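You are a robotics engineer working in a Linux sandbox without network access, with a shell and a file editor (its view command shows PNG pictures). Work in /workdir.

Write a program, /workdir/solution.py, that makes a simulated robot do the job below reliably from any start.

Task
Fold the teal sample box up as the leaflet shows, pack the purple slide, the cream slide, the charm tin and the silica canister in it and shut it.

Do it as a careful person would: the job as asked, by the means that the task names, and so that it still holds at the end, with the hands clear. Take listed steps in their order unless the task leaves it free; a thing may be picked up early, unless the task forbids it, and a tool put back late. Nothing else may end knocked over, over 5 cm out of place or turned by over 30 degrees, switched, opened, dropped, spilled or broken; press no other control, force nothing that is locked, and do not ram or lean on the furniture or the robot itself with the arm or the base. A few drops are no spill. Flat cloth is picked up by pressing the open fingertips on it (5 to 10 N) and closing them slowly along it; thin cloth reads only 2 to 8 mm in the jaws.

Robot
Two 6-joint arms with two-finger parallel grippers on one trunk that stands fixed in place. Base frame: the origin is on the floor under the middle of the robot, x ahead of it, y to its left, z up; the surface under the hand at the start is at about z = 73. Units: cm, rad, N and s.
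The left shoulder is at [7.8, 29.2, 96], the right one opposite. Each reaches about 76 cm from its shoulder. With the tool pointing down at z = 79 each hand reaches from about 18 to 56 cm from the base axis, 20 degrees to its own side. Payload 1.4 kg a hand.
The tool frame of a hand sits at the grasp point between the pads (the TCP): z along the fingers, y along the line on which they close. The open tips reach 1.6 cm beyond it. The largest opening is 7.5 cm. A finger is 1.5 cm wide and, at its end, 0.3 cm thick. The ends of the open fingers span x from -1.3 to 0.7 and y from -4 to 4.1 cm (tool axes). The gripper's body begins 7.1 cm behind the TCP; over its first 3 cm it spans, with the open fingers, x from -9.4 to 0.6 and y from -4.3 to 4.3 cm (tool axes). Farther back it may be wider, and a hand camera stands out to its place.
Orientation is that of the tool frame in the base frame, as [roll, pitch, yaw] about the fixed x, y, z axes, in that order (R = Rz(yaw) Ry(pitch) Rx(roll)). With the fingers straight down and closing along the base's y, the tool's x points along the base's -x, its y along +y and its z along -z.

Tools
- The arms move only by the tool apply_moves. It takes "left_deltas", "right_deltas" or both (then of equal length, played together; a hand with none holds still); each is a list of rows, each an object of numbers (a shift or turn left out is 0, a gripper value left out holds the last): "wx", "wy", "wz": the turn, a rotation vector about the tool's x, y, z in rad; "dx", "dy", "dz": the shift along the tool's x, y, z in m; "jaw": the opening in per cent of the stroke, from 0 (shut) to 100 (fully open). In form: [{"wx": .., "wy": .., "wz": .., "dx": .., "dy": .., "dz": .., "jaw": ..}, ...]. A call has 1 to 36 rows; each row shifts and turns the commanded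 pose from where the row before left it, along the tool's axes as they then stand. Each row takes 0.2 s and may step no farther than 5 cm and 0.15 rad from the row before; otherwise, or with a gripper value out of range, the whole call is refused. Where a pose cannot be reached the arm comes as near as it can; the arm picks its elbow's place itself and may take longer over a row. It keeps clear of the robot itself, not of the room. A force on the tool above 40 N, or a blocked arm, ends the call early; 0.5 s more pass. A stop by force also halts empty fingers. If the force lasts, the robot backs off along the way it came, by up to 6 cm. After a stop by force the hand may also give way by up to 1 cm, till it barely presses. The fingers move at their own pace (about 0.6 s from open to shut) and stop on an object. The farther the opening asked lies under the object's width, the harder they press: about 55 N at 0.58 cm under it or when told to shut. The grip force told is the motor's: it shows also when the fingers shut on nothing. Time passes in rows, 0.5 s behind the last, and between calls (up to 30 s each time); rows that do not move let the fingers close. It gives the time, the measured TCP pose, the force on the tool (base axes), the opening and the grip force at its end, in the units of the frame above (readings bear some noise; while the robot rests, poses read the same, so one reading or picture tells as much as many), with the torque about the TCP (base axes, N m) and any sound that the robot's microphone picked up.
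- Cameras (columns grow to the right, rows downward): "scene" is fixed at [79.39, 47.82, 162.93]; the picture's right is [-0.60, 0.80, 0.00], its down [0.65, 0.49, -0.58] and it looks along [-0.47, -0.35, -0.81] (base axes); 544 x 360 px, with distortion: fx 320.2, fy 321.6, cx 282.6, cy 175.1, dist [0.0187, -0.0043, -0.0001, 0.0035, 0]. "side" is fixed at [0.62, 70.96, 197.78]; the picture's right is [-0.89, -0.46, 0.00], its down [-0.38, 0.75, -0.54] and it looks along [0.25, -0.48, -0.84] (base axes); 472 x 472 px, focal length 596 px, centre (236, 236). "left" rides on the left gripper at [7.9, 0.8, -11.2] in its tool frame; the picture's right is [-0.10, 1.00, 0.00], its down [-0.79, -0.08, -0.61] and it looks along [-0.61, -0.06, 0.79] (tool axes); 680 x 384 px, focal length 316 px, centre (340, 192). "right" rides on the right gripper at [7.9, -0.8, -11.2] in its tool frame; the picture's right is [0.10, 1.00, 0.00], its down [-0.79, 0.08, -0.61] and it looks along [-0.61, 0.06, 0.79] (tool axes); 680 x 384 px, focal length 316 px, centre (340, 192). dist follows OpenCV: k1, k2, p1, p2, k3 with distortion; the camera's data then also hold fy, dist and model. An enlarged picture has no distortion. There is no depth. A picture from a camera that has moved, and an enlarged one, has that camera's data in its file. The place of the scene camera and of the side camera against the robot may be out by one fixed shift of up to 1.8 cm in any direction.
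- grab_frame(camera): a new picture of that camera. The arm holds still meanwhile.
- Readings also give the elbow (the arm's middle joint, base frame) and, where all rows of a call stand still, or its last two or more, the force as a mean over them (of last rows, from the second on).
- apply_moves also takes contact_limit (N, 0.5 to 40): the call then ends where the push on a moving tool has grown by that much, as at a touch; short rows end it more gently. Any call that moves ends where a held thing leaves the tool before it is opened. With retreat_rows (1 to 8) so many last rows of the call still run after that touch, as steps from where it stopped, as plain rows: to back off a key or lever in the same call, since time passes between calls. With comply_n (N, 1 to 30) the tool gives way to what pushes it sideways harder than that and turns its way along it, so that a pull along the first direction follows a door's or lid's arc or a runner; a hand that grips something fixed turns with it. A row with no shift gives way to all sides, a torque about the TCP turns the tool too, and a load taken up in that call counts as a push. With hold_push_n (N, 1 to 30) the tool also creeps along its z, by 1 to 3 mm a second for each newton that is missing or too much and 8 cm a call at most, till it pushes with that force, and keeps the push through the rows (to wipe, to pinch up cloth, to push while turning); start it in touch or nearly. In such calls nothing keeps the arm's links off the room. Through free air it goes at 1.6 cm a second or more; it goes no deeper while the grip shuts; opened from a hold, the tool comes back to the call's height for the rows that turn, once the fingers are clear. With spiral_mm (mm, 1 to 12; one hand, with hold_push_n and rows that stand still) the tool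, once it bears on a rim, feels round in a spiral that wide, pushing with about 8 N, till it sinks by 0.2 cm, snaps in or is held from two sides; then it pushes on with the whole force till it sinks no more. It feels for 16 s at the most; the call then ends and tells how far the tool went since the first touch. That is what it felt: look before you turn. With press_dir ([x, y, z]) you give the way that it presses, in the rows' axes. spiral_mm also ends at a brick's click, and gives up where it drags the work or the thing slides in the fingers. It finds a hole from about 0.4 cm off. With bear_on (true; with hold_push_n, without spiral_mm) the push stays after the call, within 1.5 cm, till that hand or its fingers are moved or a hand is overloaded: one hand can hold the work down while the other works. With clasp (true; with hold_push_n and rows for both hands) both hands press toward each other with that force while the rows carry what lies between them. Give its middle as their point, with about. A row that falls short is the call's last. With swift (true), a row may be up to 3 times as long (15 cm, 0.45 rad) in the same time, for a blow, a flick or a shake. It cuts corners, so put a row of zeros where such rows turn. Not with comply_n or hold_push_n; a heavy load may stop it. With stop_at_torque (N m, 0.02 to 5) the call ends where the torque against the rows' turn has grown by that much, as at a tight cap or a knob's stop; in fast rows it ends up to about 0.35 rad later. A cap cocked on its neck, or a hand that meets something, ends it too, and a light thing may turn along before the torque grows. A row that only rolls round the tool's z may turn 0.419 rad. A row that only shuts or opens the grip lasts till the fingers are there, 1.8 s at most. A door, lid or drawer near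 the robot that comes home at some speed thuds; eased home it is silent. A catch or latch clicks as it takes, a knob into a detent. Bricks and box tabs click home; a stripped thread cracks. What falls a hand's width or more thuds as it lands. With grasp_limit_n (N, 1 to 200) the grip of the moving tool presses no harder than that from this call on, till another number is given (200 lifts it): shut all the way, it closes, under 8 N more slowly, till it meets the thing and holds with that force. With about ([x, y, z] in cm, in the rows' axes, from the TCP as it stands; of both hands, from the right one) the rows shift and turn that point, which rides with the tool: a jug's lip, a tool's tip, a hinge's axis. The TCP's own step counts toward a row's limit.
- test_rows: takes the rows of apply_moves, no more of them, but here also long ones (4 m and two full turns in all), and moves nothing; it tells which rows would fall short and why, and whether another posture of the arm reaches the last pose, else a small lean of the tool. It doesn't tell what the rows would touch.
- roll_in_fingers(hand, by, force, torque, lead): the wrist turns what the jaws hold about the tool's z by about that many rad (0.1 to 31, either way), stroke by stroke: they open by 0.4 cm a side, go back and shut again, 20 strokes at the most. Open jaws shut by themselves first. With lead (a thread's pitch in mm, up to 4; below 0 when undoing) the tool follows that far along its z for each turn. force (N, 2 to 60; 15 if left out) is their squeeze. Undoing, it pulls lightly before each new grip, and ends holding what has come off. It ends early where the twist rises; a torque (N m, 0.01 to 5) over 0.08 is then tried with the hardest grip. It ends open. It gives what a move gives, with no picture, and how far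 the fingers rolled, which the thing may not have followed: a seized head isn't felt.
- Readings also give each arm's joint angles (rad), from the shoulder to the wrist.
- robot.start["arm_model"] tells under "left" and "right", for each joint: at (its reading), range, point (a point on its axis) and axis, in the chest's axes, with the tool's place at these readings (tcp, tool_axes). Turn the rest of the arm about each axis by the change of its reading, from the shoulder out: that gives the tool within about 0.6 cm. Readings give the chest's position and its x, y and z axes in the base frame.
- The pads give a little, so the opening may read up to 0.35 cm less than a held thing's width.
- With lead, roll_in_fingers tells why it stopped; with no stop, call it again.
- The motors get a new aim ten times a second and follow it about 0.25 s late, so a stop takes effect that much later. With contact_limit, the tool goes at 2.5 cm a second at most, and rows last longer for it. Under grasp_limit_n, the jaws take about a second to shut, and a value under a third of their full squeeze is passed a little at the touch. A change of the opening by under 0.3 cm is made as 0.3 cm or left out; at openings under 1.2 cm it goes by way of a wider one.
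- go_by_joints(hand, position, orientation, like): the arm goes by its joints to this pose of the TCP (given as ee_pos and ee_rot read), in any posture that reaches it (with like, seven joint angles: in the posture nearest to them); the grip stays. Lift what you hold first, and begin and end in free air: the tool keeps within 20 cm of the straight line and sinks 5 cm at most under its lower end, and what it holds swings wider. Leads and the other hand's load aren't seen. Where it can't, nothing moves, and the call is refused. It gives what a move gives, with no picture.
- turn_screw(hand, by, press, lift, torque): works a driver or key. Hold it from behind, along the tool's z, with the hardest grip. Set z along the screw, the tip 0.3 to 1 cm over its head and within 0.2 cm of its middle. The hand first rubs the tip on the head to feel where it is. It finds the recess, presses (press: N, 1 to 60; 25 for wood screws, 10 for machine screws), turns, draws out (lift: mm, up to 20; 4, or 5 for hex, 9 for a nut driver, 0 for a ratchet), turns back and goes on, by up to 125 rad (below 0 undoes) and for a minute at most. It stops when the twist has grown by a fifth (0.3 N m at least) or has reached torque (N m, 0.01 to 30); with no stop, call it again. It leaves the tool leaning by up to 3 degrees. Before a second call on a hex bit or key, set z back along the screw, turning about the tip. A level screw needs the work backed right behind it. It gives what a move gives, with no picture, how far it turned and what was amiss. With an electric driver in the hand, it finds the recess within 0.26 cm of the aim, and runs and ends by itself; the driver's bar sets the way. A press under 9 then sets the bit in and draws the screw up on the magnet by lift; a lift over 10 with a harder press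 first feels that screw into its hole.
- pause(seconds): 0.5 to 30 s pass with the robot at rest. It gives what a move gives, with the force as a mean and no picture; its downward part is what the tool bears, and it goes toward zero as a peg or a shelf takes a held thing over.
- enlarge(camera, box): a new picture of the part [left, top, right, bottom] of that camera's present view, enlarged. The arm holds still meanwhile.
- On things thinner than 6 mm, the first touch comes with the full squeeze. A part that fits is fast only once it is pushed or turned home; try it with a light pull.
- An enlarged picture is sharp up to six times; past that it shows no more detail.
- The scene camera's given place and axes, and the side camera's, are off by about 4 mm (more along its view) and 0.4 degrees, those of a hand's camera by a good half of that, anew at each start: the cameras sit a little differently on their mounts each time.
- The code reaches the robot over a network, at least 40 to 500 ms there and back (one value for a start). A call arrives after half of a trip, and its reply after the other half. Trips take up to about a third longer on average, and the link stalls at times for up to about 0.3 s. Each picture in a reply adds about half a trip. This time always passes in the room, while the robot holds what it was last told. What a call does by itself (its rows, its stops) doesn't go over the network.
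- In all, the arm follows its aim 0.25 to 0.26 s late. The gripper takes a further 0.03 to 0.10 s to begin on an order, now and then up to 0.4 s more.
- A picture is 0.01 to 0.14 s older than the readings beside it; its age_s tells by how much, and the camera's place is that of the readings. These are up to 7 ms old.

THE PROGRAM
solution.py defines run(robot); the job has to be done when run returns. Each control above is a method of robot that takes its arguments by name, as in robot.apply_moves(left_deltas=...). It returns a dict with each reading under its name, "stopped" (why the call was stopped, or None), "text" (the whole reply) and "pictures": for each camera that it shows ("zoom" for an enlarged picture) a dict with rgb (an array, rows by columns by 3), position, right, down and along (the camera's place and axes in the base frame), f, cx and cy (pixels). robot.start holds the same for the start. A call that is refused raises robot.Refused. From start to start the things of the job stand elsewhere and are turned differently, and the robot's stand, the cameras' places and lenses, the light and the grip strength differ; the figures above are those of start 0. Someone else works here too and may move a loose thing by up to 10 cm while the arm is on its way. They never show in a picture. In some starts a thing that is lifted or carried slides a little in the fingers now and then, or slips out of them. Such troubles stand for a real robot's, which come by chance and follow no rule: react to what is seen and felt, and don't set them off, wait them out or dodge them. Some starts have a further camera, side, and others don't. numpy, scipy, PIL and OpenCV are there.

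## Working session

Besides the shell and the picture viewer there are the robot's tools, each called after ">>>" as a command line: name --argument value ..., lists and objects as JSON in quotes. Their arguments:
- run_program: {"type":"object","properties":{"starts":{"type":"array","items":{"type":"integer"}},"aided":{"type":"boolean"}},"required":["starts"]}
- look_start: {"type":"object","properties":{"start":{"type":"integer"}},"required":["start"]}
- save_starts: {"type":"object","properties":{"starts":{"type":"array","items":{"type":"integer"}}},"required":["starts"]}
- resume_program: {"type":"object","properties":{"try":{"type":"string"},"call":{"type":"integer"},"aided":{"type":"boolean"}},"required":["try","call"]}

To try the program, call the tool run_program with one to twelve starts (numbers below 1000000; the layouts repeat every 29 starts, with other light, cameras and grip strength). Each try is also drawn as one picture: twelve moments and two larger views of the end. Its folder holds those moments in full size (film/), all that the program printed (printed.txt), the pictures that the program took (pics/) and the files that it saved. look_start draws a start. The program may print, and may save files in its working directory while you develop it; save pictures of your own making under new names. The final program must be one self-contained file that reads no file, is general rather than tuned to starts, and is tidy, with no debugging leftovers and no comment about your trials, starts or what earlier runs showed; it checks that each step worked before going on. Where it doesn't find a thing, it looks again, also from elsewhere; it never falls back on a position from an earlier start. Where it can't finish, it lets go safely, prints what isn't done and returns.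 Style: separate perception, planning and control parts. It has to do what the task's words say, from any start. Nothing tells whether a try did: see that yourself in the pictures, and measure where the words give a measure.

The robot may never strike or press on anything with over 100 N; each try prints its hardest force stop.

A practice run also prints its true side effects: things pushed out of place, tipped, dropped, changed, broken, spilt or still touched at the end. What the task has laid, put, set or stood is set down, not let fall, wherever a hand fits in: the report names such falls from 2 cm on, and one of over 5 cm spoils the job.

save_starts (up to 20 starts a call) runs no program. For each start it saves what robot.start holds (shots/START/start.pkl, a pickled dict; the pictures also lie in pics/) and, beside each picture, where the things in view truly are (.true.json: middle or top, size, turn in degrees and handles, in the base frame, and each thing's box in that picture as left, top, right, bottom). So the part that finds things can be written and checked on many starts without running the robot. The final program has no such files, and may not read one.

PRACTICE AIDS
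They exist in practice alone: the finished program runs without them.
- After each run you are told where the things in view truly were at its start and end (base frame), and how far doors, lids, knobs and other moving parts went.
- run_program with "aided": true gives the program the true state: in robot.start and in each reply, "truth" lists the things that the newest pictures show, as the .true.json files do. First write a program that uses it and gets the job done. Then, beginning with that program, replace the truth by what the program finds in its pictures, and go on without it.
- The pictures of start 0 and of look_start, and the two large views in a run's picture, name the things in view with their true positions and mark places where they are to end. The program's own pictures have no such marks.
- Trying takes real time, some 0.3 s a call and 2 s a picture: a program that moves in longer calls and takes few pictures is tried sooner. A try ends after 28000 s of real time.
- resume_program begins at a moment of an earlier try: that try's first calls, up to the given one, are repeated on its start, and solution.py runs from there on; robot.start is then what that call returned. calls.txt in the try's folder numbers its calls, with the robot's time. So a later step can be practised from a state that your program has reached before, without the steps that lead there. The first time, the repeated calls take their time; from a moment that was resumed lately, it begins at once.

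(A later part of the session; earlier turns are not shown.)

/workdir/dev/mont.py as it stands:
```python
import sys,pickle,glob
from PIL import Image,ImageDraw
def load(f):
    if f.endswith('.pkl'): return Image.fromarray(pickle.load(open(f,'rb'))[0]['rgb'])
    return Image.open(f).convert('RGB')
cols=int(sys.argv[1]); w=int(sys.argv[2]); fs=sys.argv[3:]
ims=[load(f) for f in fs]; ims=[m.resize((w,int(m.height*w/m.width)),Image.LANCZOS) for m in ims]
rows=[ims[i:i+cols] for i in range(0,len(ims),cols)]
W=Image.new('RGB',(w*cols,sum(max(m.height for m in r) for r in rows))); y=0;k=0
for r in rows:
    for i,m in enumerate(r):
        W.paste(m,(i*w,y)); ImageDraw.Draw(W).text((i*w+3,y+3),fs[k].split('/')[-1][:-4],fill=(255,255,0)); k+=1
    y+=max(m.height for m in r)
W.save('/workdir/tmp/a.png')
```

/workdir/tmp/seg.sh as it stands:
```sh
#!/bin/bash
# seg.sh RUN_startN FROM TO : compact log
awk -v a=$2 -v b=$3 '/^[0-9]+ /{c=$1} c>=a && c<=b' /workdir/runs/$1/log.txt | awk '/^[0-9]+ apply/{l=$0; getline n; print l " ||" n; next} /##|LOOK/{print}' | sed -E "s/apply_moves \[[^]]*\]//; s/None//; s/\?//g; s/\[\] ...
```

View /workdir/tmp/a.png

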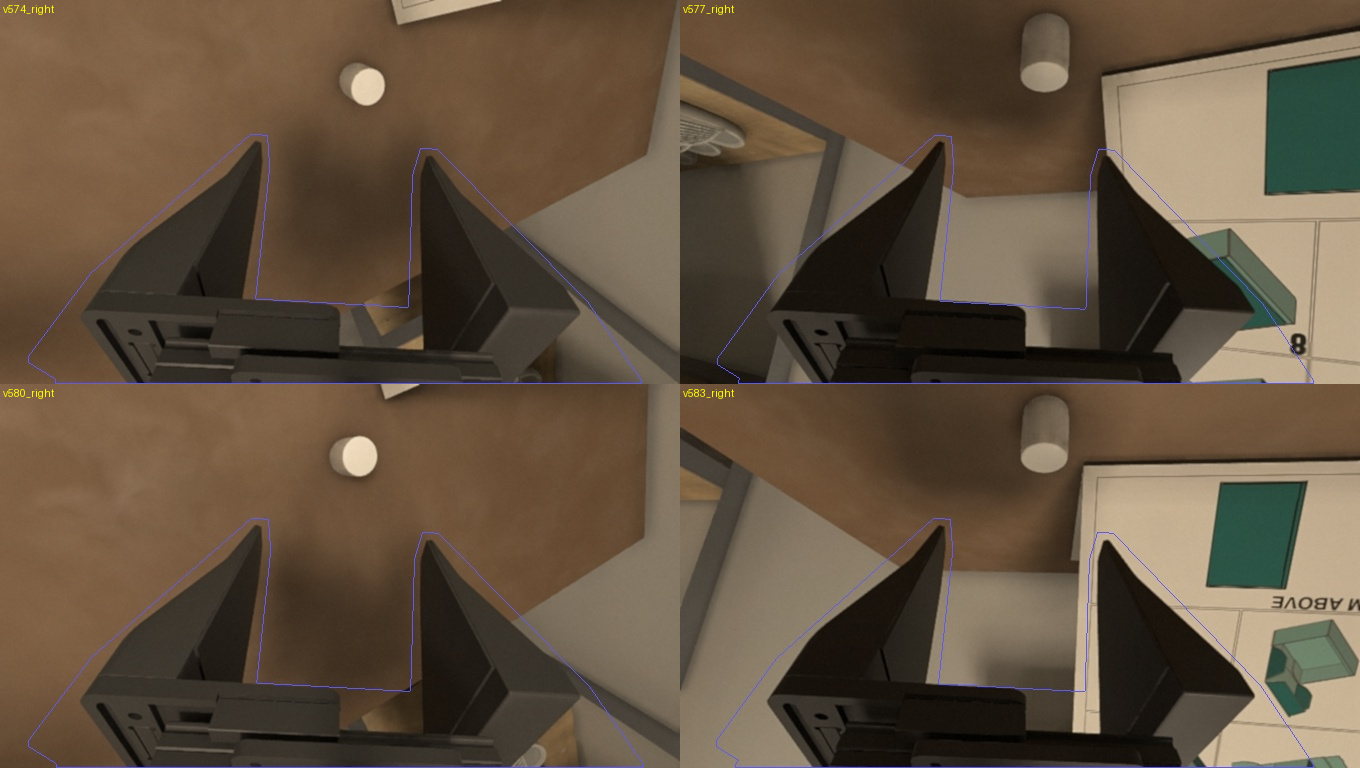

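```bash
cd /workdir; W=260 tmp/seg.sh 118_start127 570 590 | head -50; echo; W=260 tmp/seg.sh 118_start123 544 572 | head -70; sed -n 60,200p dev/dbg.py
```

```text
570 LOOK left 0.89 n149 err[-0.5 -0.5 -1.5] 
570 SIGHT charm tin [38.4 8.7 0.0] [38.9 9.1 74.4 -137.0 0.0]
570 STEP packing the silica canister
571 [46.2 7.7 -176.0]  w+=93 w-=89 || l gap 0.5 1d F[1.7 0.1 0.7] w7.46 | r gap 0.1 1d F[0.9 -0.0 0.3] w7.49
573 [46.2 7.7 -176.0]  w+=93 w-=89 || l gap 0.5 1d F[1.2 0.0 -0.3] w7.46 | r gap 0.3 0d F[-5.1 -0.0 0.9] w7.49
574 LOOK right 0.87 n27 err[-0.5 -0.4 -1.4] 
574 SIGHT silica canister [72.4 -12.1 -0.0] [73.4 -11.3 74.5 -54.0 0.0]
574 CARRY silica canister [72.4 -12.1 -0.0] True
576 [46.2 7.7 -176.0]  w+=93 w-=89 || l gap 0.5 1d F[1.2 -0.2 -0.2] w7.46 | r gap 0.5 1d F[-6.6 -1.5 0.1] w7.17
577 LOOK right -1.00 n0 err[-0.5 -0.4 -1.4] 
577 GRASP right m=-3.04 p=[71.6 -12.6 76.0] z=[0.71 0.41 -0.57] x=[-0.50 -0.29 -0.82]
578 [46.2 7.7 -176.0]  w+=93 w-=89 || l gap 0.5 1d F[1.6 0.8 -0.2] w7.46 | r gap 0.2 1d F[-2.6 -0.7 0.6] w7.17
579 [46.2 7.7 -176.0]  w+=93 w-=89 || l gap 0.5 1d F[0.8 0.1 0.2] w7.46 | r gap 0.3 1d F[-0.6 -0.3 0.3] w2.3
580 [46.2 7.7 -176.0]  w+=93 w-=89 || l gap 0.5 1d F[0.8 0.4 -0.1] w7.46 | r gap 1.3 1d F[5.1 0.6 -1.1] w2.3
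580 HELD True 2.3
580 BEGIN right m=-1.49 p=[8.1 4.6 3.0] z=[-0.58 -0.58 -0.57] x=[0.41 0.41 -0.82]
581 [46.2 7.7 -176.0]  w+=93 w-=89 || l gap 0.5 1d F[0.4 -0.2 -0.3] w7.46 | r gap 0.1 1d F[-0.1 -0.4 1.1] w2.3
582 LOOK right 0.88 n191 err[-0.5 -0.5 -1.5] 
583 [44.8 7.6 -177.0]  w+=93 w-=89 || l gap 0.5 1d F[0.3 0.0 0.8] w7.46 | r gap 0.6 1d F[0.1 0.4 -1.9] w4.7
584 [44.8 7.6 -177.0]  w+=93 w-=89 || l gap 0.5 1d F[0.5 -0.1 0.6] w7.46 | r gap 0.5 1d F[1.7 1.6 -1.5] w4.7
585 [44.8 7.6 -177.0]  w+=93 w-=89 || l gap 0.5 1d F[0.5 0.2 -0.1] w7.46 | r gap 0.1 0d F[0.6 -0.1 1.0] w7.49
587 [44.8 7.6 -177.0]  w+=93 w-=89 || l gap 0.2 1d F[0.4 0.2 0.9] w7.46 | r gap 0.1 0d F[-0.2 0.4 0.5] w7.49
588 LOOK left -1.00 n0 err[0.9 -0.4 -0.5] be+93/87
588 SIGHT silica canister [37.1 4.5 0.0] [37.7 4.7 74.5 -110.0 90.0]
588 STEP shutting the box
588 TRY the flap is not tucked in ('lid',) 1
589 [44.8 7.6 -177.0]  w+=93 w-=89 || l gap 0.4 1d F[1.4 0.1 0.6] w7.46 | r gap 0.1 0d F[0.1 0.1 0.7] w7.49
590 [44.8 7.6 -177.0]  w+=93 w-=89 || l gap 0.4 1d F[1.1 0.1 0.5] w7.46 | r gap 0.2 0d F[0.5 0.2 0.6] w0.0

544 LOOK left 0.91 n72 err[-1.5 1.0 1.8] 
544 SIGHT cream slide [47.8 4.8 84.3] [49.4 4.0 75.5 82.0 0.0]
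544 STEP packing the charm tin
545 [47.5 7.8 174.0]  w+=90 w-=94 || l gap 0.3 1d F[1.2 0.1 0.1] w7.5 | r gap 0.3 1d F[0.3 0.1 0.2] w7.5
547 [47.5 7.8 174.0]  w+=90 w-=94 || l gap 0.3 1d F[1.3 0.1 0.4] w7.5 | r gap 0.4 1d F[0.8 -0.3 1.1] w7.5
548 LOOK right -1.00 n0 err[-1.5 1.0 1.8] 
548 SIGHT charm tin [67.4 -28.6 0.0] [68.0 -30.0 74.1 -22.0 0.0]
548 CARRY charm tin [67.4 -28.6 0.0] True
550 [47.5 7.8 174.0]  w+=90 w-=94 || l gap 0.3 1d F[0.7 0.1 0.2] w7.5 | r gap 0.3 0d F[-3.3 -0.1 1.0] w7.2
551 LOOK right -1.00 n0 err[-1.5 1.0 1.8] 
551 SIGHT charm tin [67.2 -28.6 0.0] [68.0 -30.0 74.1 -22.0 0.0]
551 GRASP right m=-0.95 p=[66.3 -28.4 74.7] z=[0.57 -0.15 -0.81] x=[-0.78 0.21 -0.59]
552 [47.5 7.8 174.0]  w+=90 w-=94 || l gap 0.3 1d F[0.6 0.1 -0.1] w7.5 | r gap 1.3 2d F[-3.4 1.0 3.7] w7.2
553 [47.5 7.8 174.0]  w+=90 w-=94 || l gap 0.3 1d F[0.6 0.1 0.1] w7.5 | r gap 1.4 2d F[-0.7 0.3 2.9] w0.0
554 [47.5 7.8 174.0]  w+=90 w-=94 || l gap 0.3 1d F[0.4 -0.1 -0.4] w7.5 | r gap 1.0 1d F[-1.9 0.4 -1.0] w7.22
554 HELD False 7.22
556 [47.5 7.8 174.0]  w+=90 w-=94 || l gap 0.3 0d F[0.5 0.0 0.2] w7.5 | r gap 0.5 1d F[1.9 -0.1 1.2] w7.5
557 LOOK right -1.00 n0 err[-1.5 1.0 1.8] 
557 SIGHT charm tin [58.0 -31.0 -0.0] [58.5 -32.2 74.1 -22.0 0.0]
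557 CARRY charm tin [58.0 -31.0 -0.0] True
559 [47.5 7.8 174.0]  w+=90 w-=94 || l gap 0.2 0d F[0.7 0.3 -0.1] w7.5 | r gap 0.4 1d F[-1.1 0.3 1.2] w7.2
560 LOOK right -1.00 n0 err[-1.5 1.0 1.8] 
560 SIGHT charm tin [57.9 -31.2 0.0] [58.5 -32.2 74.1 -22.0 0.0]
560 GRASP right m=-0.55 p=[57.4 -31.7 74.8] z=[0.24 0.24 -0.94] x=[-0.66 -0.66 -0.34]
561 [47.5 7.8 174.0]  w+=90 w-=94 || l gap 0.2 0d F[0.1 0.3 -0.7] w7.5 | r gap 0.7 1d F[0.1 0.5 2.3] w7.2
562 [47.5 7.8 174.0]  w+=90 w-=94 || l gap 0.2 0d F[0.4 0.1 -0.0] w7.5 | r gap 0.8 1d F[-0.9 0.1 2.3] w3.35
563 [47.5 7.8 174.0]  w+=90 w-=94 || l gap 0.2 0d F[0.1 -0.7 -0.3] w7.5 | r gap 0.8 1d F[-7.4 1.0 0.9] w3.35
563 HELD True 3.35
563 BEGIN right m=-0.41 p=[8.0 -2.0 1.8] z=[-0.34 -0.00 -0.94] x=[0.94 0.00 -0.34]
564 [47.5 7.8 174.0]  w+=90 w-=94 || l gap 0.2 0d F[0.1 0.1 0.4] w7.5 | r gap 0.6 0d F[-2.1 -3.8 -0.2] w3.35
565 [47.5 7.8 174.0]  w+=90 w-=94 || l gap 0.2 0d F[0.5 0.2 0.1] w7.5 | r gap 0.2 0d F[-3.5 -5.0 -0.8] w3.35
566 LOOK right 0.87 n142 err[-1.5 1.0 1.7] 
567 [47.5 8.0 174.0]  w+=90 w-=94 || l gap 0.2 0d F[0.5 0.1 0.1] w7.5 | r gap 0.5 1d F[5.1 8.1 -0.5] w5.84
568 [47.5 8.0 174.0]  w+=90 w-=94 || l gap 0.2 0d F[0.3 0.2 -0.0] w7.5 | r gap 0.4 1d F[2.6 -0.4 0.8] w7.5
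570 [47.5 8.0 174.0]  w+=90 w-=94 || l gap 0.2 0d F[-0.9 0.9 0.5] w7.5 | r gap 0.4 0d F[1.2 -0.1 0.6] w7.5
571 LOOK left 0.91 n124 err[-1.5 0.8 1.5] 
571 SIGHT charm tin [39.2 11.7 0.0] [40.9 11.2 75.2 -74.0 38.0]
571 STEP packing the silica canister
572 [47.5 8.0 174.0]  w+=90 w-=94 || l gap 0.3 0d F[1.1 -0.1 0.4] w7.5 | r gap 0.4 0d F[1.0 0.3 0.7] w7.5
    return f"{s.hand} m={s.merit:.2f} p={f1(T[:3,3])} z={f2(T[:3,2])} x={f2(T[:3,0])}"
class DevJob(Job):
    def setup(s,robot,ck=None):
        if ck:
            s.spy,s.belief,s.arms,extra=load_state(robot,ck); s.view=s.table=None; s.samples={}; s.other_shapes=[]; s.tried=[]
            if extra:
                s.table=Table.__new__(Table); s.table.__dict__.update(extra['table'])
                s.samples={x.name:x.at(extra['samples'][x.name]) for x in SAMPLES if x.name in extra['samples']}
                s.belief.cameras=extra['cameras']; s.arms.clicks=extra.get('clicks',0)
        else:
            s.spy=Spy(robot); Job.__init__(s,s.spy)
        s.tally=[]; return s
    def note(s,*a): s.spy.log.write(f"{s.spy.n} ## "+' '.join(map(str,a))+'\n'); s.spy.log.flush()
    def repeat(s,what,done,move,expected,*watched,**kw):
        n=[0]
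        def counted():
            n[0]+=1; s.note('TRY',what,watched,n[0]); s.ck(f'c{s.spy.n}_{getattr(s,"step",1)-1}')
            try: move()
            except Stopped as e: s.note('STOPPED',e); s.tally.append('!'+str(e)[:60]); raise
        try: Job.repeat(s,what,done,counted,expected,*watched,**kw)
        finally:
            if n[0]: s.tally.append((short(watched[0]) if watched else what.split()[1])+(f"={s.box.angles[watched[0]]:.0f}" if watched else '')+(f'x{n[0]}' if n[0]>1 else ''))
    def drag(s,goal): s.note('DRAG',f1(place_of(s.box.place)),f1(goal)); Job.drag(s,goal)
    def begin(s,stroke): s.note('BEGIN',desc(stroke,stroke.aims[0].box)); return Job.begin(s,stroke)
    def carry(s,sample,places,into_box):
        s.note('CARRY',sample.name,f1(sample.place),into_box); s.tally.append(sample.name[:4]+('>box' if into_box else '>table'))
        try: Job.carry(s,sample,places,into_box)
        except Stopped as e: s.note('STOPPED',e); s.tally.append('!'+str(e)[:60]); raise
        except Unreachable as e: s.tally.append('(no way)'); raise
    def take_up(s,g):
        s.note('GRASP',desc(g)); r=Job.take_up(s,g); s.note('HELD',r,s.arms.openings[g.hand]); return r
    def sighted(s,views,sample):
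        r=Job.sighted(s,views,sample); t=s.spy.truth.get(sample.name)
        s.note('SIGHT',sample.name,r and f1(r.place),t and f1([*t['centre'],t['yaw'],t['tilt']])); return r
    def items(s):
        B=inverse(flat_pose(*s.spy.place())) if 'box' in s.spy.truth else np.eye(4)
        return ' '.join(f"{x.name[:4]}{f1(moved(B,s.spy.truth[x.name]['centre']))}"+(f"t{s.spy.truth[x.name]['tilt']}" if s.spy.truth[x.name]['tilt'] else '') for x in SAMPLES if x.name in s.spy.truth)
    def play(s,a=0,b=99):
        for i,(name,step) in list(enumerate(s.steps()))[a:b]:
            t=time.time(); s.note('STEP',name); s.tally=[]; s.step=i
            try: step()
            except (Unfinished,Stopped) as e:
                print('FAIL',name,s.spy.n,e,*s.tally,s.spy.line()); s.withdraw(); return False
            except Exception: print('CRASH',name,s.spy.n,traceback.format_exc()[-900:]); return False
            if s.tally or i==0: print(i,f'c{s.spy.n}',*s.tally,*([f1(place_of(s.table.frame))] if i==0 else []))
            s.ck(i)
        s.withdraw(); print('END',s.spy.line(),s.items()); return True
    def look(s,hand,*a,**k):
        pre=copy.deepcopy((s.belief.mean,s.belief.cov,s.belief.last_joints)); fit=Job.look(s,hand,*a,**k); v=s.view
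        e=s.belief['place']-s.spy.place() if 'box' in s.spy.truth else np.zeros(3); e[2]=wrapped(e[2])
        t=s.spy.angles(); bad=' '.join(f"{short(n)}{s.box.angles[n]:.0f}/{t[n]:.0f}" for n in t if TRUE_NAMES[n] in s.spy.fresh and abs(t[n]-s.box.angles[n])>3)
        s.spy.log.write(f"{s.spy.n} LOOK {hand} {fit.share() if fit else -1:.2f} n{fit.fitting.sum() if fit else 0} err{f1(e)} {bad}\n")
        cv2.imwrite(f'v{s.spy.n:03d}_{hand}.jpg',drawn(v,s.box)[...,::-1])
        pickle.dump((v.camera,v.told,v.focal,v.centre,v.rgb,v.joints,v.openings,s.spy.truth,s.spy.fresh,s.belief.mean,pre),open(f'v{s.spy.n:03d}_{hand}.vw','wb'))
        if CHEAT:
            wrong={n:t[n] for n in t if TRUE_NAMES[n] in s.spy.fresh and abs(t[n]-s.box.angles[n])>max(4,2*s.belief.spread(n))}
            if wrong: s.belief.expect(wrong,1); s.tally.append('~'+','.join(short(n) for n in wrong)+f'@{s.spy.n}')
        return fit
    def sync(s,tag=''):
        s.spy.grab_frame(camera='scene'); print(tag,s.spy.n,s.spy.line())
    def ck(s,name): dump_state(s.spy,s.belief,s.arms,name,dict(table=s.table.__dict__,samples={k:v.place for k,v in s.samples.items()},cameras=s.belief.cameras,clicks=s.arms.clicks) if s.table else None)
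    def say(s,tag,h):
        M=inverse(s.box.place)@s.arms.tool(h); w=s.arms.openings[h]; r=s.arms.reading
        print(tag,*[f1(moved(M,(-.45,sg*w/2,1.6))) for sg in(1,-1)],'w',w,'F',np.round(s.box.place[:3,:3].T@r.get(h+'_mean force',r[h+'_ft_force']),0),s.spy.line())
def devjob(robot,ck=None): return DevJob.__new__(DevJob).setup(robot,ck)
_take=Arms.take
def _logged_take(s,r):
    _take(s,r)
    if hasattr(s,'commands') and isinstance(s.robot,Spy):
        s.robot.log.write('      '+' | '.join(f"{h[0]} gap {gap(s.commands[h],s.poses[h])[0]:.1f} {np.degrees(gap(s.commands[h],s.poses[h])[1]):.0f}d F{f1(r.get(h+'_mean force',r[h+'_ft_force']))} w{s.openings[h]}" for h in HANDS)+'\n')
Arms.take=_logged_take
def stepwise(j,hand,aims,tag=''):
    for i,a in enumerate(aims):
        try: j.arms.follow(hand,[a])
        except Stopped as e: print('STOP',i,e); j.say(f'{tag}{i}',hand); return False
        j.say(f'{tag}{i} g{gap(j.arms.commands[hand],j.arms.poses[hand])[0]:.1f}',hand)
    return True
_trail=Arms.trailing
def _logged_trail(s,hand,aim):
    r=_trail(s,hand,aim); s.robot.log.write(f'      feel push {np.linalg.norm(aim.push):.1f} lag {r[0]:.2f} give {r[1]:.2f}\n'); return r
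Arms.trailing=_logged_trail
def steps(j,st,aims,names):
    orig=j.arms.pass_through; k=[0]
    def pt(d):
        (hand,batch),=d.items()
        for a in batch:
            orig({hand:[a]}); t=j.spy.angles(); M=inverse(j.box.place)@j.arms.tool(hand); w=j.arms.openings[hand]
            print(k[0],*[round(a.box.angles[n]) for n in names[:3]],'|',*[round(t[n]) for n in names],f1((moved(M,a.at)-moved(inverse(j.box.place)@a.pose,a.at))),f'w{w:.1f} G{j.arms.reading[hand+"_grasp_force"]:.0f} P{np.linalg.norm(a.push):.1f} g{gap(j.arms.commands[hand],j.arms.poses[hand])[0]:.1f}'); k[0]+=1
    j.arms.pass_through=pt
    try: j.arms.follow(st.hand,aims)
    finally: del j.arms.pass_through
def offjob(ck):
    class R: start={}; Refused=Exception
    os.makedirs('/workdir/tmp/mock',exist_ok=True); ck=os.path.abspath(ck); here=os.getcwd(); os.chdir('/workdir/tmp/mock'); j=devjob(R(),ck); os.chdir(here); return j
def why(j,strokes,n=6):
    out=[]
    for s in strokes:
        s.joints,m,strain=commanded_joints(j.belief,s.hand,s.aims)
        ms=j.belief.arms[s.hand].solve(np.array([a.pose for a in s.aims]))[1]
        cs=[clearance(replace(s,aims=[a]),j.obstacles) for a in s.aims] if m>0 else [-9]
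        out.append((min(m,.05)+min(min(cs),.5)/100,f"{desc(s,j.box)} margin {m:.2f}@{ms.argmin()} strain {strain:.2f} clear {min(cs):.1f}@{np.argmin(cs)}"))
    for _,l in sorted(out,reverse=True)[:n]: print(l)
def midjob(robot,run,ck,vw,n):
    """resume in the middle of a step: table and samples from a checkpoint, belief from before a look, arms at rest"""
    j=devjob(robot,f'/workdir/runs/{run}/ck_{ck}.pkl'); v=pickle.load(open(f'/workdir/runs/{run}/{vw}.vw','rb'))
    j.belief.mean,j.belief.cov,j.belief.last_joints=v[-1]; j.spy.truth=v[7]|{}; j.spy.see(robot.start); j.spy.n=n
    j.arms.take(robot.start); j.arms.commands=dict(j.arms.poses); j.arms.told_openings=dict(j.arms.openings); j.arms.grips=dict.fromkeys(HANDS,0)
    return j
def measured(j,hand,tag=''):
    """fingertips in the box's frame as a picture shows them, with the joints free"""
    b=copy.deepcopy(j.belief); v=j.arms.view(hand); b.expect(j.spy.angles(),1); b.carry_play(hand,v.joints[hand]); b.loosen((hand,'play'),np.radians([1]*6))
    b.locate(v); hide_arms(v,b); fit=max((b.fit(v,b.mean,(30,20,12,8,8,5,3)[k:]) for k in(0,2,3)),key=Fit.score); b.mean=fit.mean; b.locate(v)
    cv2.imwrite(f'm{j.spy.n:03d}.jpg',drawn(v,b.box)[...,::-1]); w=j.arms.openings[hand]
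    def tips(bb):
        M=inverse(bb.box.place)@bb.arms[hand].tool(bb.actual(hand,v.joints[hand])); return ' '.join(f2(moved(M,(lowest_corner(M[:3,:3]),sg*w/2,1.6))) for sg in(1,-1))
    print(tag,j.spy.n,f'{fit.share():.2f}','seen',tips(b),'read',tips(j.belief),'w',w,flush=True)
def tab(j,h,tag=''):
    t=j.spy.angles(); a=np.cumsum([t[n] for n in FRONT]); L=np.array([5.925,.65,5.875]); M=inverse(j.box.place)@j.arms.tool(h); r=j.arms.reading
    print(tag,f"{t['front']} {t['top']} {t['inner']} in {-L@np.cos(np.radians(a)):.2f} h {.125+L@np.sin(np.radians(a)):.2f} t{j.spy.truth['box']['tilt']} tip{f1(moved(M,TIP))} w{j.arms.openings[h]} G{r[h+'_grasp_force']:.0f} F{r.get(h+'_mean force',r[h+'_ft_force'])[2]:.0f} c{j.arms.clicks}",'STOP' if r['stopped'] else '')
```

```bash
cd /workdir; ls runs/118_start127/v5[6-9]*.jpg runs/118_start123/v5[4-7]*.jpg; python dev/mont.py 2 680 runs/118_start127/v5[78]*.jpg
```

```text
runs/118_start123/v540_left.jpg
runs/118_start123/v544_left.jpg
runs/118_start123/v548_right.jpg
runs/118_start123/v551_right.jpg
runs/118_start123/v557_right.jpg
runs/118_start123/v560_right.jpg
runs/118_start123/v566_right.jpg
runs/118_start123/v571_left.jpg
runs/118_start123/v575_right.jpg
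runs/118_start123/v579_right.jpg
runs/118_start127/v560_right.jpg
runs/118_start127/v565_right.jpg
runs/118_start127/v570_left.jpg
runs/118_start127/v574_right.jpg
runs/118_start127/v577_right.jpg
runs/118_start127/v582_right.jpg
runs/118_start127/v588_left.jpg
runs/118_start127/v593_left.jpg
runs/118_start127/v596_right.jpg
```

View /workdir/tmp/a.png

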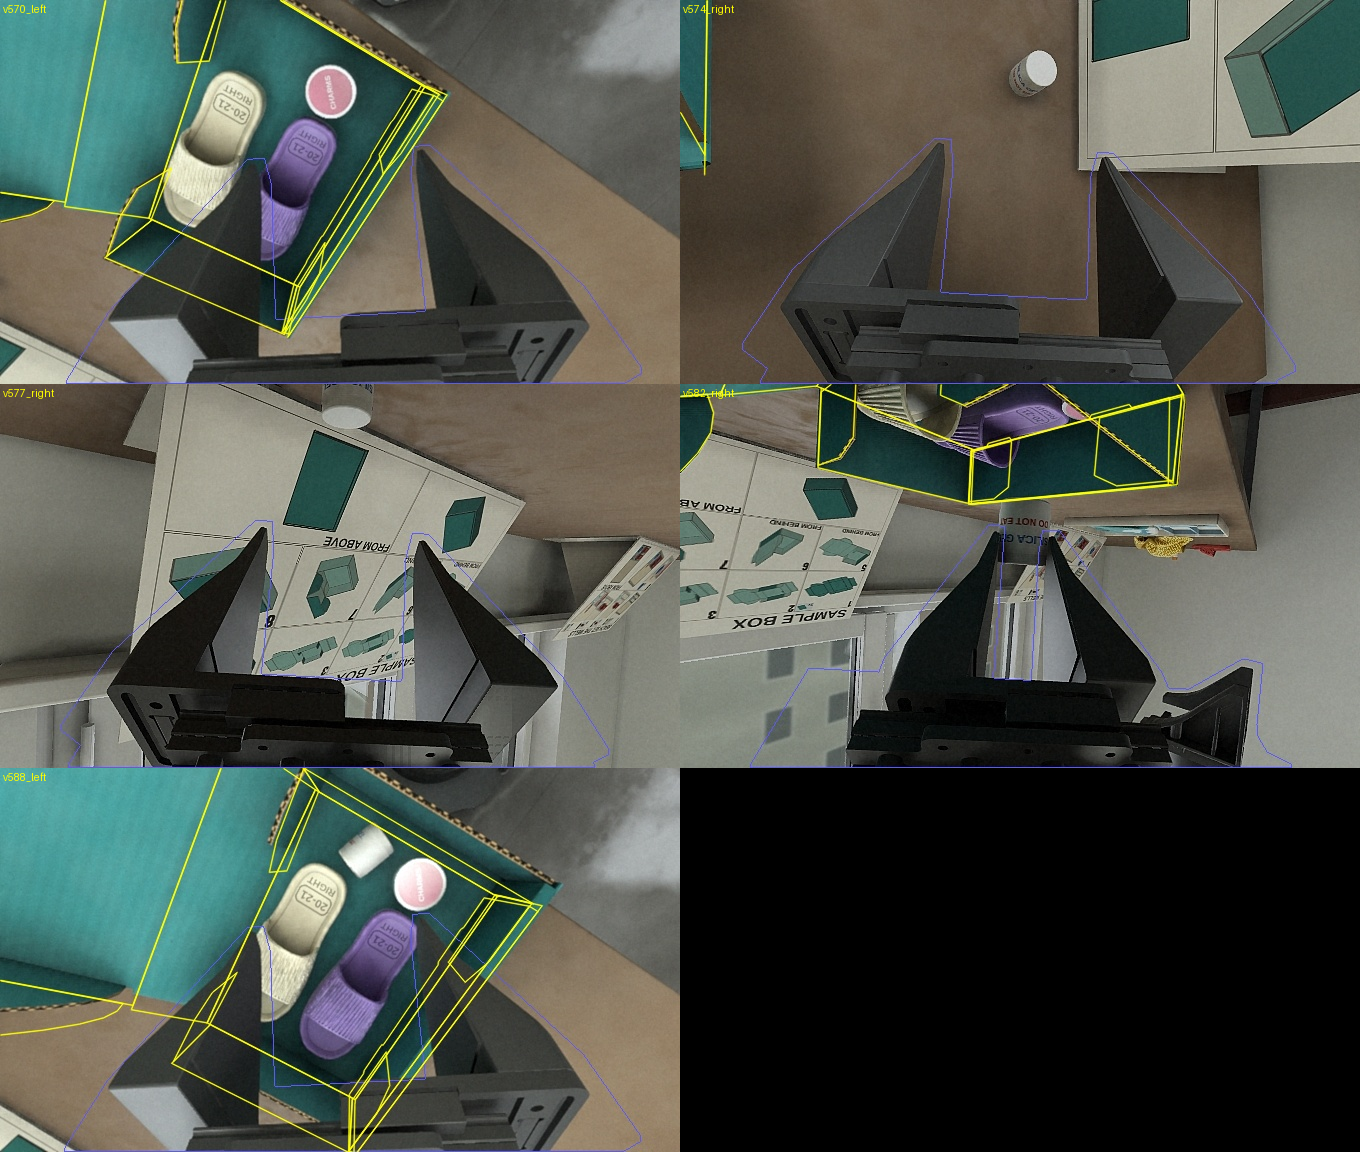

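```bash
cd /workdir; python dev/mont.py 2 680 runs/118_start123/v544_left.jpg runs/118_start123/v560_right.jpg runs/118_start123/v566_right.jpg runs/118_start123/v571_left.jpg; sed -n 1,215p src/c_planning.py; grep -n "SAMPLES\b" -B22 -A8 src/a_geometry.py | sed -n 1,80p
```

```text
# ======================================================================================================
# Planning: strokes of a hand, and how well they fit
# ======================================================================================================

MOST_LAG = np.array([0.16, 0.16, 0.16, 0.19, 0.18, 0.18])  # rad; a joint that lags much more counts as blocked
FULL_GRIP = 200


@dataclass
class Aim:
    """A waypoint: the tool's true pose, and the force that it is to exert there with its point `at`."""
    pose: np.ndarray
    opening: float
    box: Box = None  # the shape of the box by then
    push: np.ndarray = (0, 0, 0)
    at: np.ndarray = (0, 0, FINGER_TIP)
    pace: float = 1.0  # cm a row on the way there
    wait: int = 0  # still rows once there
    grip: float = FULL_GRIP
    feel: bool = False  # whether to check there if the push was right


@dataclass
class Stroke:
    """The waypoints of one hand from free air to free air; its fingers may touch the named panels."""
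    hand: str
    aims: list
    touches: tuple = ()
    merit: float = 0.0
    margin: float = 0.0  # room that it needs beyond the usual
    joints: np.ndarray = None

    @property
    def widest(self):
        return max(aim.opening for aim in self.aims)

    def is_like(self, stroke):
        if (self.hand, self.touches, len(self.aims)) != (stroke.hand, stroke.touches, len(stroke.aims)):
            return False
        distance, angle = gap(*(inverse(aim.box.place) @ aim.pose for aim in (self.aims[2], stroke.aims[2])))
        return distance < 10 and angle < 0.12


def displaced(stroke, motion):
    """The same stroke on something that has moved."""
    return replace(stroke, aims=[replace(aim, pose=motion @ aim.pose, push=motion[:3, :3] @ aim.push) for aim in stroke.aims])


def commanded_joints(belief, hand, aims):
    """The joint commands that bring the soft, miscalibrated arm to the aims, their least margin,
    and by what factor the hardest push is more than the arm can give."""
    arm = belief.arms[hand]
    joints, margin = arm.solve(np.array([aim.pose for aim in aims]))
    torques = arm.torques(joints, [aim.at for aim in aims], [aim.push for aim in aims])
    strain = np.maximum(1, (abs(torques) * MOTOR_GIVE / MOST_LAG).max(1, keepdims=True))
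    torques /= strain
    joints = joints - belief.joint_errors(hand, joints - belief[hand, "offset"]) + torques * (MOTOR_GIVE + LINK_GIVE)
    if margin.min() < 0 or abs(np.diff(joints, axis=0)).max(initial=0) > 1.6:
        return joints, -1, strain.max()
    return joints, arm.solve(arm.tool(joints))[1].min(), strain.max()


def finger_span(back):
    """The tool's x at the two edges of a finger, so far back from its end."""
    return np.maximum(-0.55 - 1.2 * back, -9.4), 0.55


def finger_distance(points, opening):
    """Lower bound of the distance from points in the tool's frame to the wedge-shaped fingers."""
    x, y, back = points[:, 0], abs(points[:, 1]) - opening / 2, FINGER_TIP - points[:, 2]
    low, high = finger_span(back)
    return np.max([-y, (y - 0.3 - 0.32 * back) * 0.95, x - high, (low - x) * 0.64, -back, back - 9], 0)


def body_distance(points):
    def to_block(centre, half):
        return np.linalg.norm(np.maximum(abs(points - centre) - half, 0), axis=1)

    return np.minimum(to_block((-4.4, 0, -13.1), (5, 4.5, 6)), to_block((5, 0, -13), (5.5, 2.4, 2.6)))


BODY_CORNERS = np.array([*itertools.product((0.6, -9.4), (-4.5, 4.5), (-6, -19)),
                         *((x, y, z) for x, z in ((9.7, -9.9), (11, -11.8), (10.5, -15.6)) for y in (-2.4, 2.4))])


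def hand_points(aim):
    """Points on the surface of the hand at an aim."""
    fingers = [(x, side * (aim.opening / 2 + y), FINGER_TIP - back) for side in (1, -1) for back in np.arange(9)
               for x in np.linspace(*finger_span(back), 2 + back // 2) for y in (0, 0.3 + 0.32 * back)]
    body = itertools.product(np.linspace(0.6, -9.4, 4), np.linspace(-4.5, 4.5, 4), np.linspace(-7.1, -19, 5))
    camera = itertools.product((3, 6, 8.5, 10.5), (-2.4, 0, 2.4), (-10.4, -13, -15.6))
    return moved(aim.pose, [*fingers, *body, *camera])


def hand_room(stroke, points):
    """Least room between a hand along its stroke and some points."""
    local = [(moved(inverse(aim.pose), points), aim.opening) for aim in stroke.aims]
    return min(min(finger_distance(p, opening).min(), body_distance(p).min()) for p, opening in local)


def clearance(stroke, obstacles):
    """Least room (cm) between the hand and all that it is not to touch."""
    room = 9.0
    for aim in stroke.aims:
        to_tool = inverse(aim.pose)
        others = moved(to_tool, np.vstack([aim.box.cloud(without=stroke.touches), obstacles]))
        everything = np.vstack([others, moved(to_tool, aim.box.cloud())])
        room = min(room, finger_distance(others, aim.opening).min() + 0.8, body_distance(everything).min() - 0.3,
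                   moved(aim.pose, BODY_CORNERS)[:, 2].min() - TABLE - 0.5, 9 * (moved(aim.pose, TIP)[2] - TABLE + 0.3))
    return room


LINK_RADII = np.repeat([6.4, 6.4, 3.5], 5)


def link_points(arm, joints):
    """Points along the forearm, the wrist and the hand."""
    _, points, axes = arm.chain(joints)
    ends = np.concatenate([points[:, 2:5], points[:, 4:5] + 14 * axes[:, 5:]], 1)
    shares = np.linspace(0, 1, 5)[:, None]
    return (ends[:, :3, None] + np.diff(ends, axis=1)[:, :, None] * shares).reshape(len(joints), -1, 3)


GUARD_BALLS = np.array([(9.5, 0, -12.5, 2.6), *((x, side * y, z, radius) for side in (1, -1) for x, y, z, radius in (
    (-1.3, 3.1, -2.2, 4.7), (0, 5.6, -5.7, 3), (-8.5, 5.6, -6.5, 3.1)))])


def trunk_room(arm, stroke):
    """Least room between an arm and the robot's platform or its own foot, as the robot's own guard reckons it."""
    def distance(points):
        return np.hypot(np.maximum(points[..., 0] - 14.3, 0), np.maximum(points[..., 2] - 85.4, 0))

    centres = GUARD_BALLS[:, :3] * (1, 0.55 + 0.45 * stroke.widest / FULL_OPENING, 1)
    balls = np.array([moved(T, centres) for T in arm.tool(stroke.joints)])
    nearest = np.minimum(distance(balls), np.linalg.norm((balls - arm.foot)[..., :2], axis=-1) - 4.6)
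    return min((nearest - GUARD_BALLS[:, 3]).min(), (distance(link_points(arm, stroke.joints)) - 0.75 * LINK_RADII).min())


def arm_room(belief, first, second):
    a, b = (link_points(belief.arms[stroke.hand], stroke.joints).reshape(-1, len(LINK_RADII), 1, 3)
            for stroke in (first, second))
    distances = np.linalg.norm(a[:, None] - b.swapaxes(1, 2), axis=-1)
    return (distances - LINK_RADII - LINK_RADII[:, None]).min()


def comfort(room, enough):
    """Zero where there is room enough, falling to -1 where there is none."""
    return -max(0.0, 1 - room / enough) ** 2


def ranked(belief, strokes, obstacles, keep=40):
    """The strokes that can be made, best first."""
    reachable = []
    for stroke in strokes:
        stroke.joints, margin, strain = commanded_joints(belief, stroke.hand, stroke.aims)
        if margin > 0.03 and (room := trunk_room(belief.arms[stroke.hand], stroke)) > 0.6:
            stroke.merit += comfort(margin, 0.2) + comfort(room, 2.5) - 4 * (strain - 1)
            reachable.append(stroke)
    clear = []
    for stroke in sorted(reachable, key=lambda stroke: -stroke.merit):
        room = clearance(stroke, obstacles) - stroke.margin
        if room > 0:
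            stroke.merit += comfort(room, 1.5)
            clear.append(stroke)
        if len(clear) == keep:
            break
    return sorted(clear, key=lambda stroke: -stroke.merit)


def best_pairs(belief, strokes, holding, obstacles):
    """Pairs of a stroke and a hold of the other hand that leaves room for it, best first."""
    strokes, pairs = ranked(belief, strokes, obstacles, 20), []
    for hand in {stroke.hand for stroke in strokes}:
        holds = ranked(belief, holding(other(hand)), obstacles, 150)
        for stroke in (stroke for stroke in strokes if stroke.hand == hand and holds):
            swept = np.vstack([aim.box.cloud(without=holds[0].touches) for aim in stroke.aims[::3]])
            for hold in holds:
                room = arm_room(belief, stroke, replace(hold, joints=hold.joints[-1:]))
                if room > -1:
                    lever = np.linalg.norm(hold.aims[-1].pose[:2, 3] - stroke.aims[2].pose[:2, 3])
                    pairs.append((stroke.merit + hold.merit + comfort(room, 7) - lever / 100, stroke, hold, swept))
    offered = []
    for _, stroke, hold, swept in sorted(pairs, key=lambda pair: -pair[0]):
        if (offered.count(id(stroke)) < 3 and clearance(replace(hold, aims=hold.aims[-1:]), swept) > 0.4
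                and hand_room(stroke, hand_points(hold.aims[-1])) > 2):
            offered.append(id(stroke))
            yield stroke, hold


def route(arm, start, goal, obstacles, enough):
    """Free-air poses from one pose to another: up, across with the joints turning evenly, and down."""
    def above(end, height):
        inward = unit((arm.foot - end[:3, 3]) * (1, 1, 0))
        rises = np.array([shifted(end, max(0, height - less - end[2, 3]) * EZ + pull * inward)
                          for less in (0, 3, 6) for pull in (0, 2, 4, 7)] + [end])
        return rises[np.argmax(np.append(arm.solve(rises[:-1])[1] > 0.03, True))]

    best = None
    for height in TABLE + np.array([12, 16, 21, 26, 32]):
        first, last = (arm.solve(above(end, height))[0] for end in (start, goal))
        poses = arm.tool(np.linspace(first, last, 2 + int(abs(last - first).max() / 0.2)))
        room = min(hand_room(Stroke("", [Aim(T, opening) for T in poses]), obstacles) for opening in (0, FULL_OPENING))
        if best is None or room > best[0] + 0.3:
            best = room, [*poses, goal]
        if room > enough:
            break
    return best[1]


SIGHT_LINES = np.array([toward(bearing) * cos(elevation) + EZ * sin(elevation) for elevation in (85, 72, 60, 48)
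                        for bearing in range(0, 360, 90 if elevation > 80 else 30)])


282-    @property
283-    def is_slide(self):
284-        return self.parts is SLIDE
285-
286-    def at(self, place):
287-        return replace(self, place=np.array(place, float))
288-
289-    def spine(self):
290-        return moved(flat_pose(*self.place), np.outer(np.linspace(-4.3, 4.3, 5) * self.is_slide, EY))
291-
292-    def room(self, points):
293-        """Its least distance from points, seen from above."""
294-        return np.linalg.norm(self.spine()[:, None, :2] - points[:, :2], axis=-1).min(initial=99) - self.radius
295-
296-    def distance(self, sample):
297-        return np.linalg.norm(self.place[:2] - sample.place[:2])
298-
299-    def cloud(self):
300-        points = np.vstack(self.parts)
301-        return moved(flat_pose(*self.place), np.vstack([points, points * (0.5, 0.8, 1)]))
302-
303-
304:SAMPLES = [Sample("purple slide", SLIDE, 2.4, (-2.3, -2.1)), Sample("cream slide", SLIDE, 2.4, (-2.3, 4.0)),
305-           Sample("charm tin", TIN, 1.75, (7.3, -2.0)), Sample("silica canister", CANISTER, 1.2, (7.5, 3.0))]
306-
307-
308-# ======================================================================================================
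309-# Geometry: the arms
310-# ======================================================================================================
311-
312-FINGER_TIP = 1.6
```

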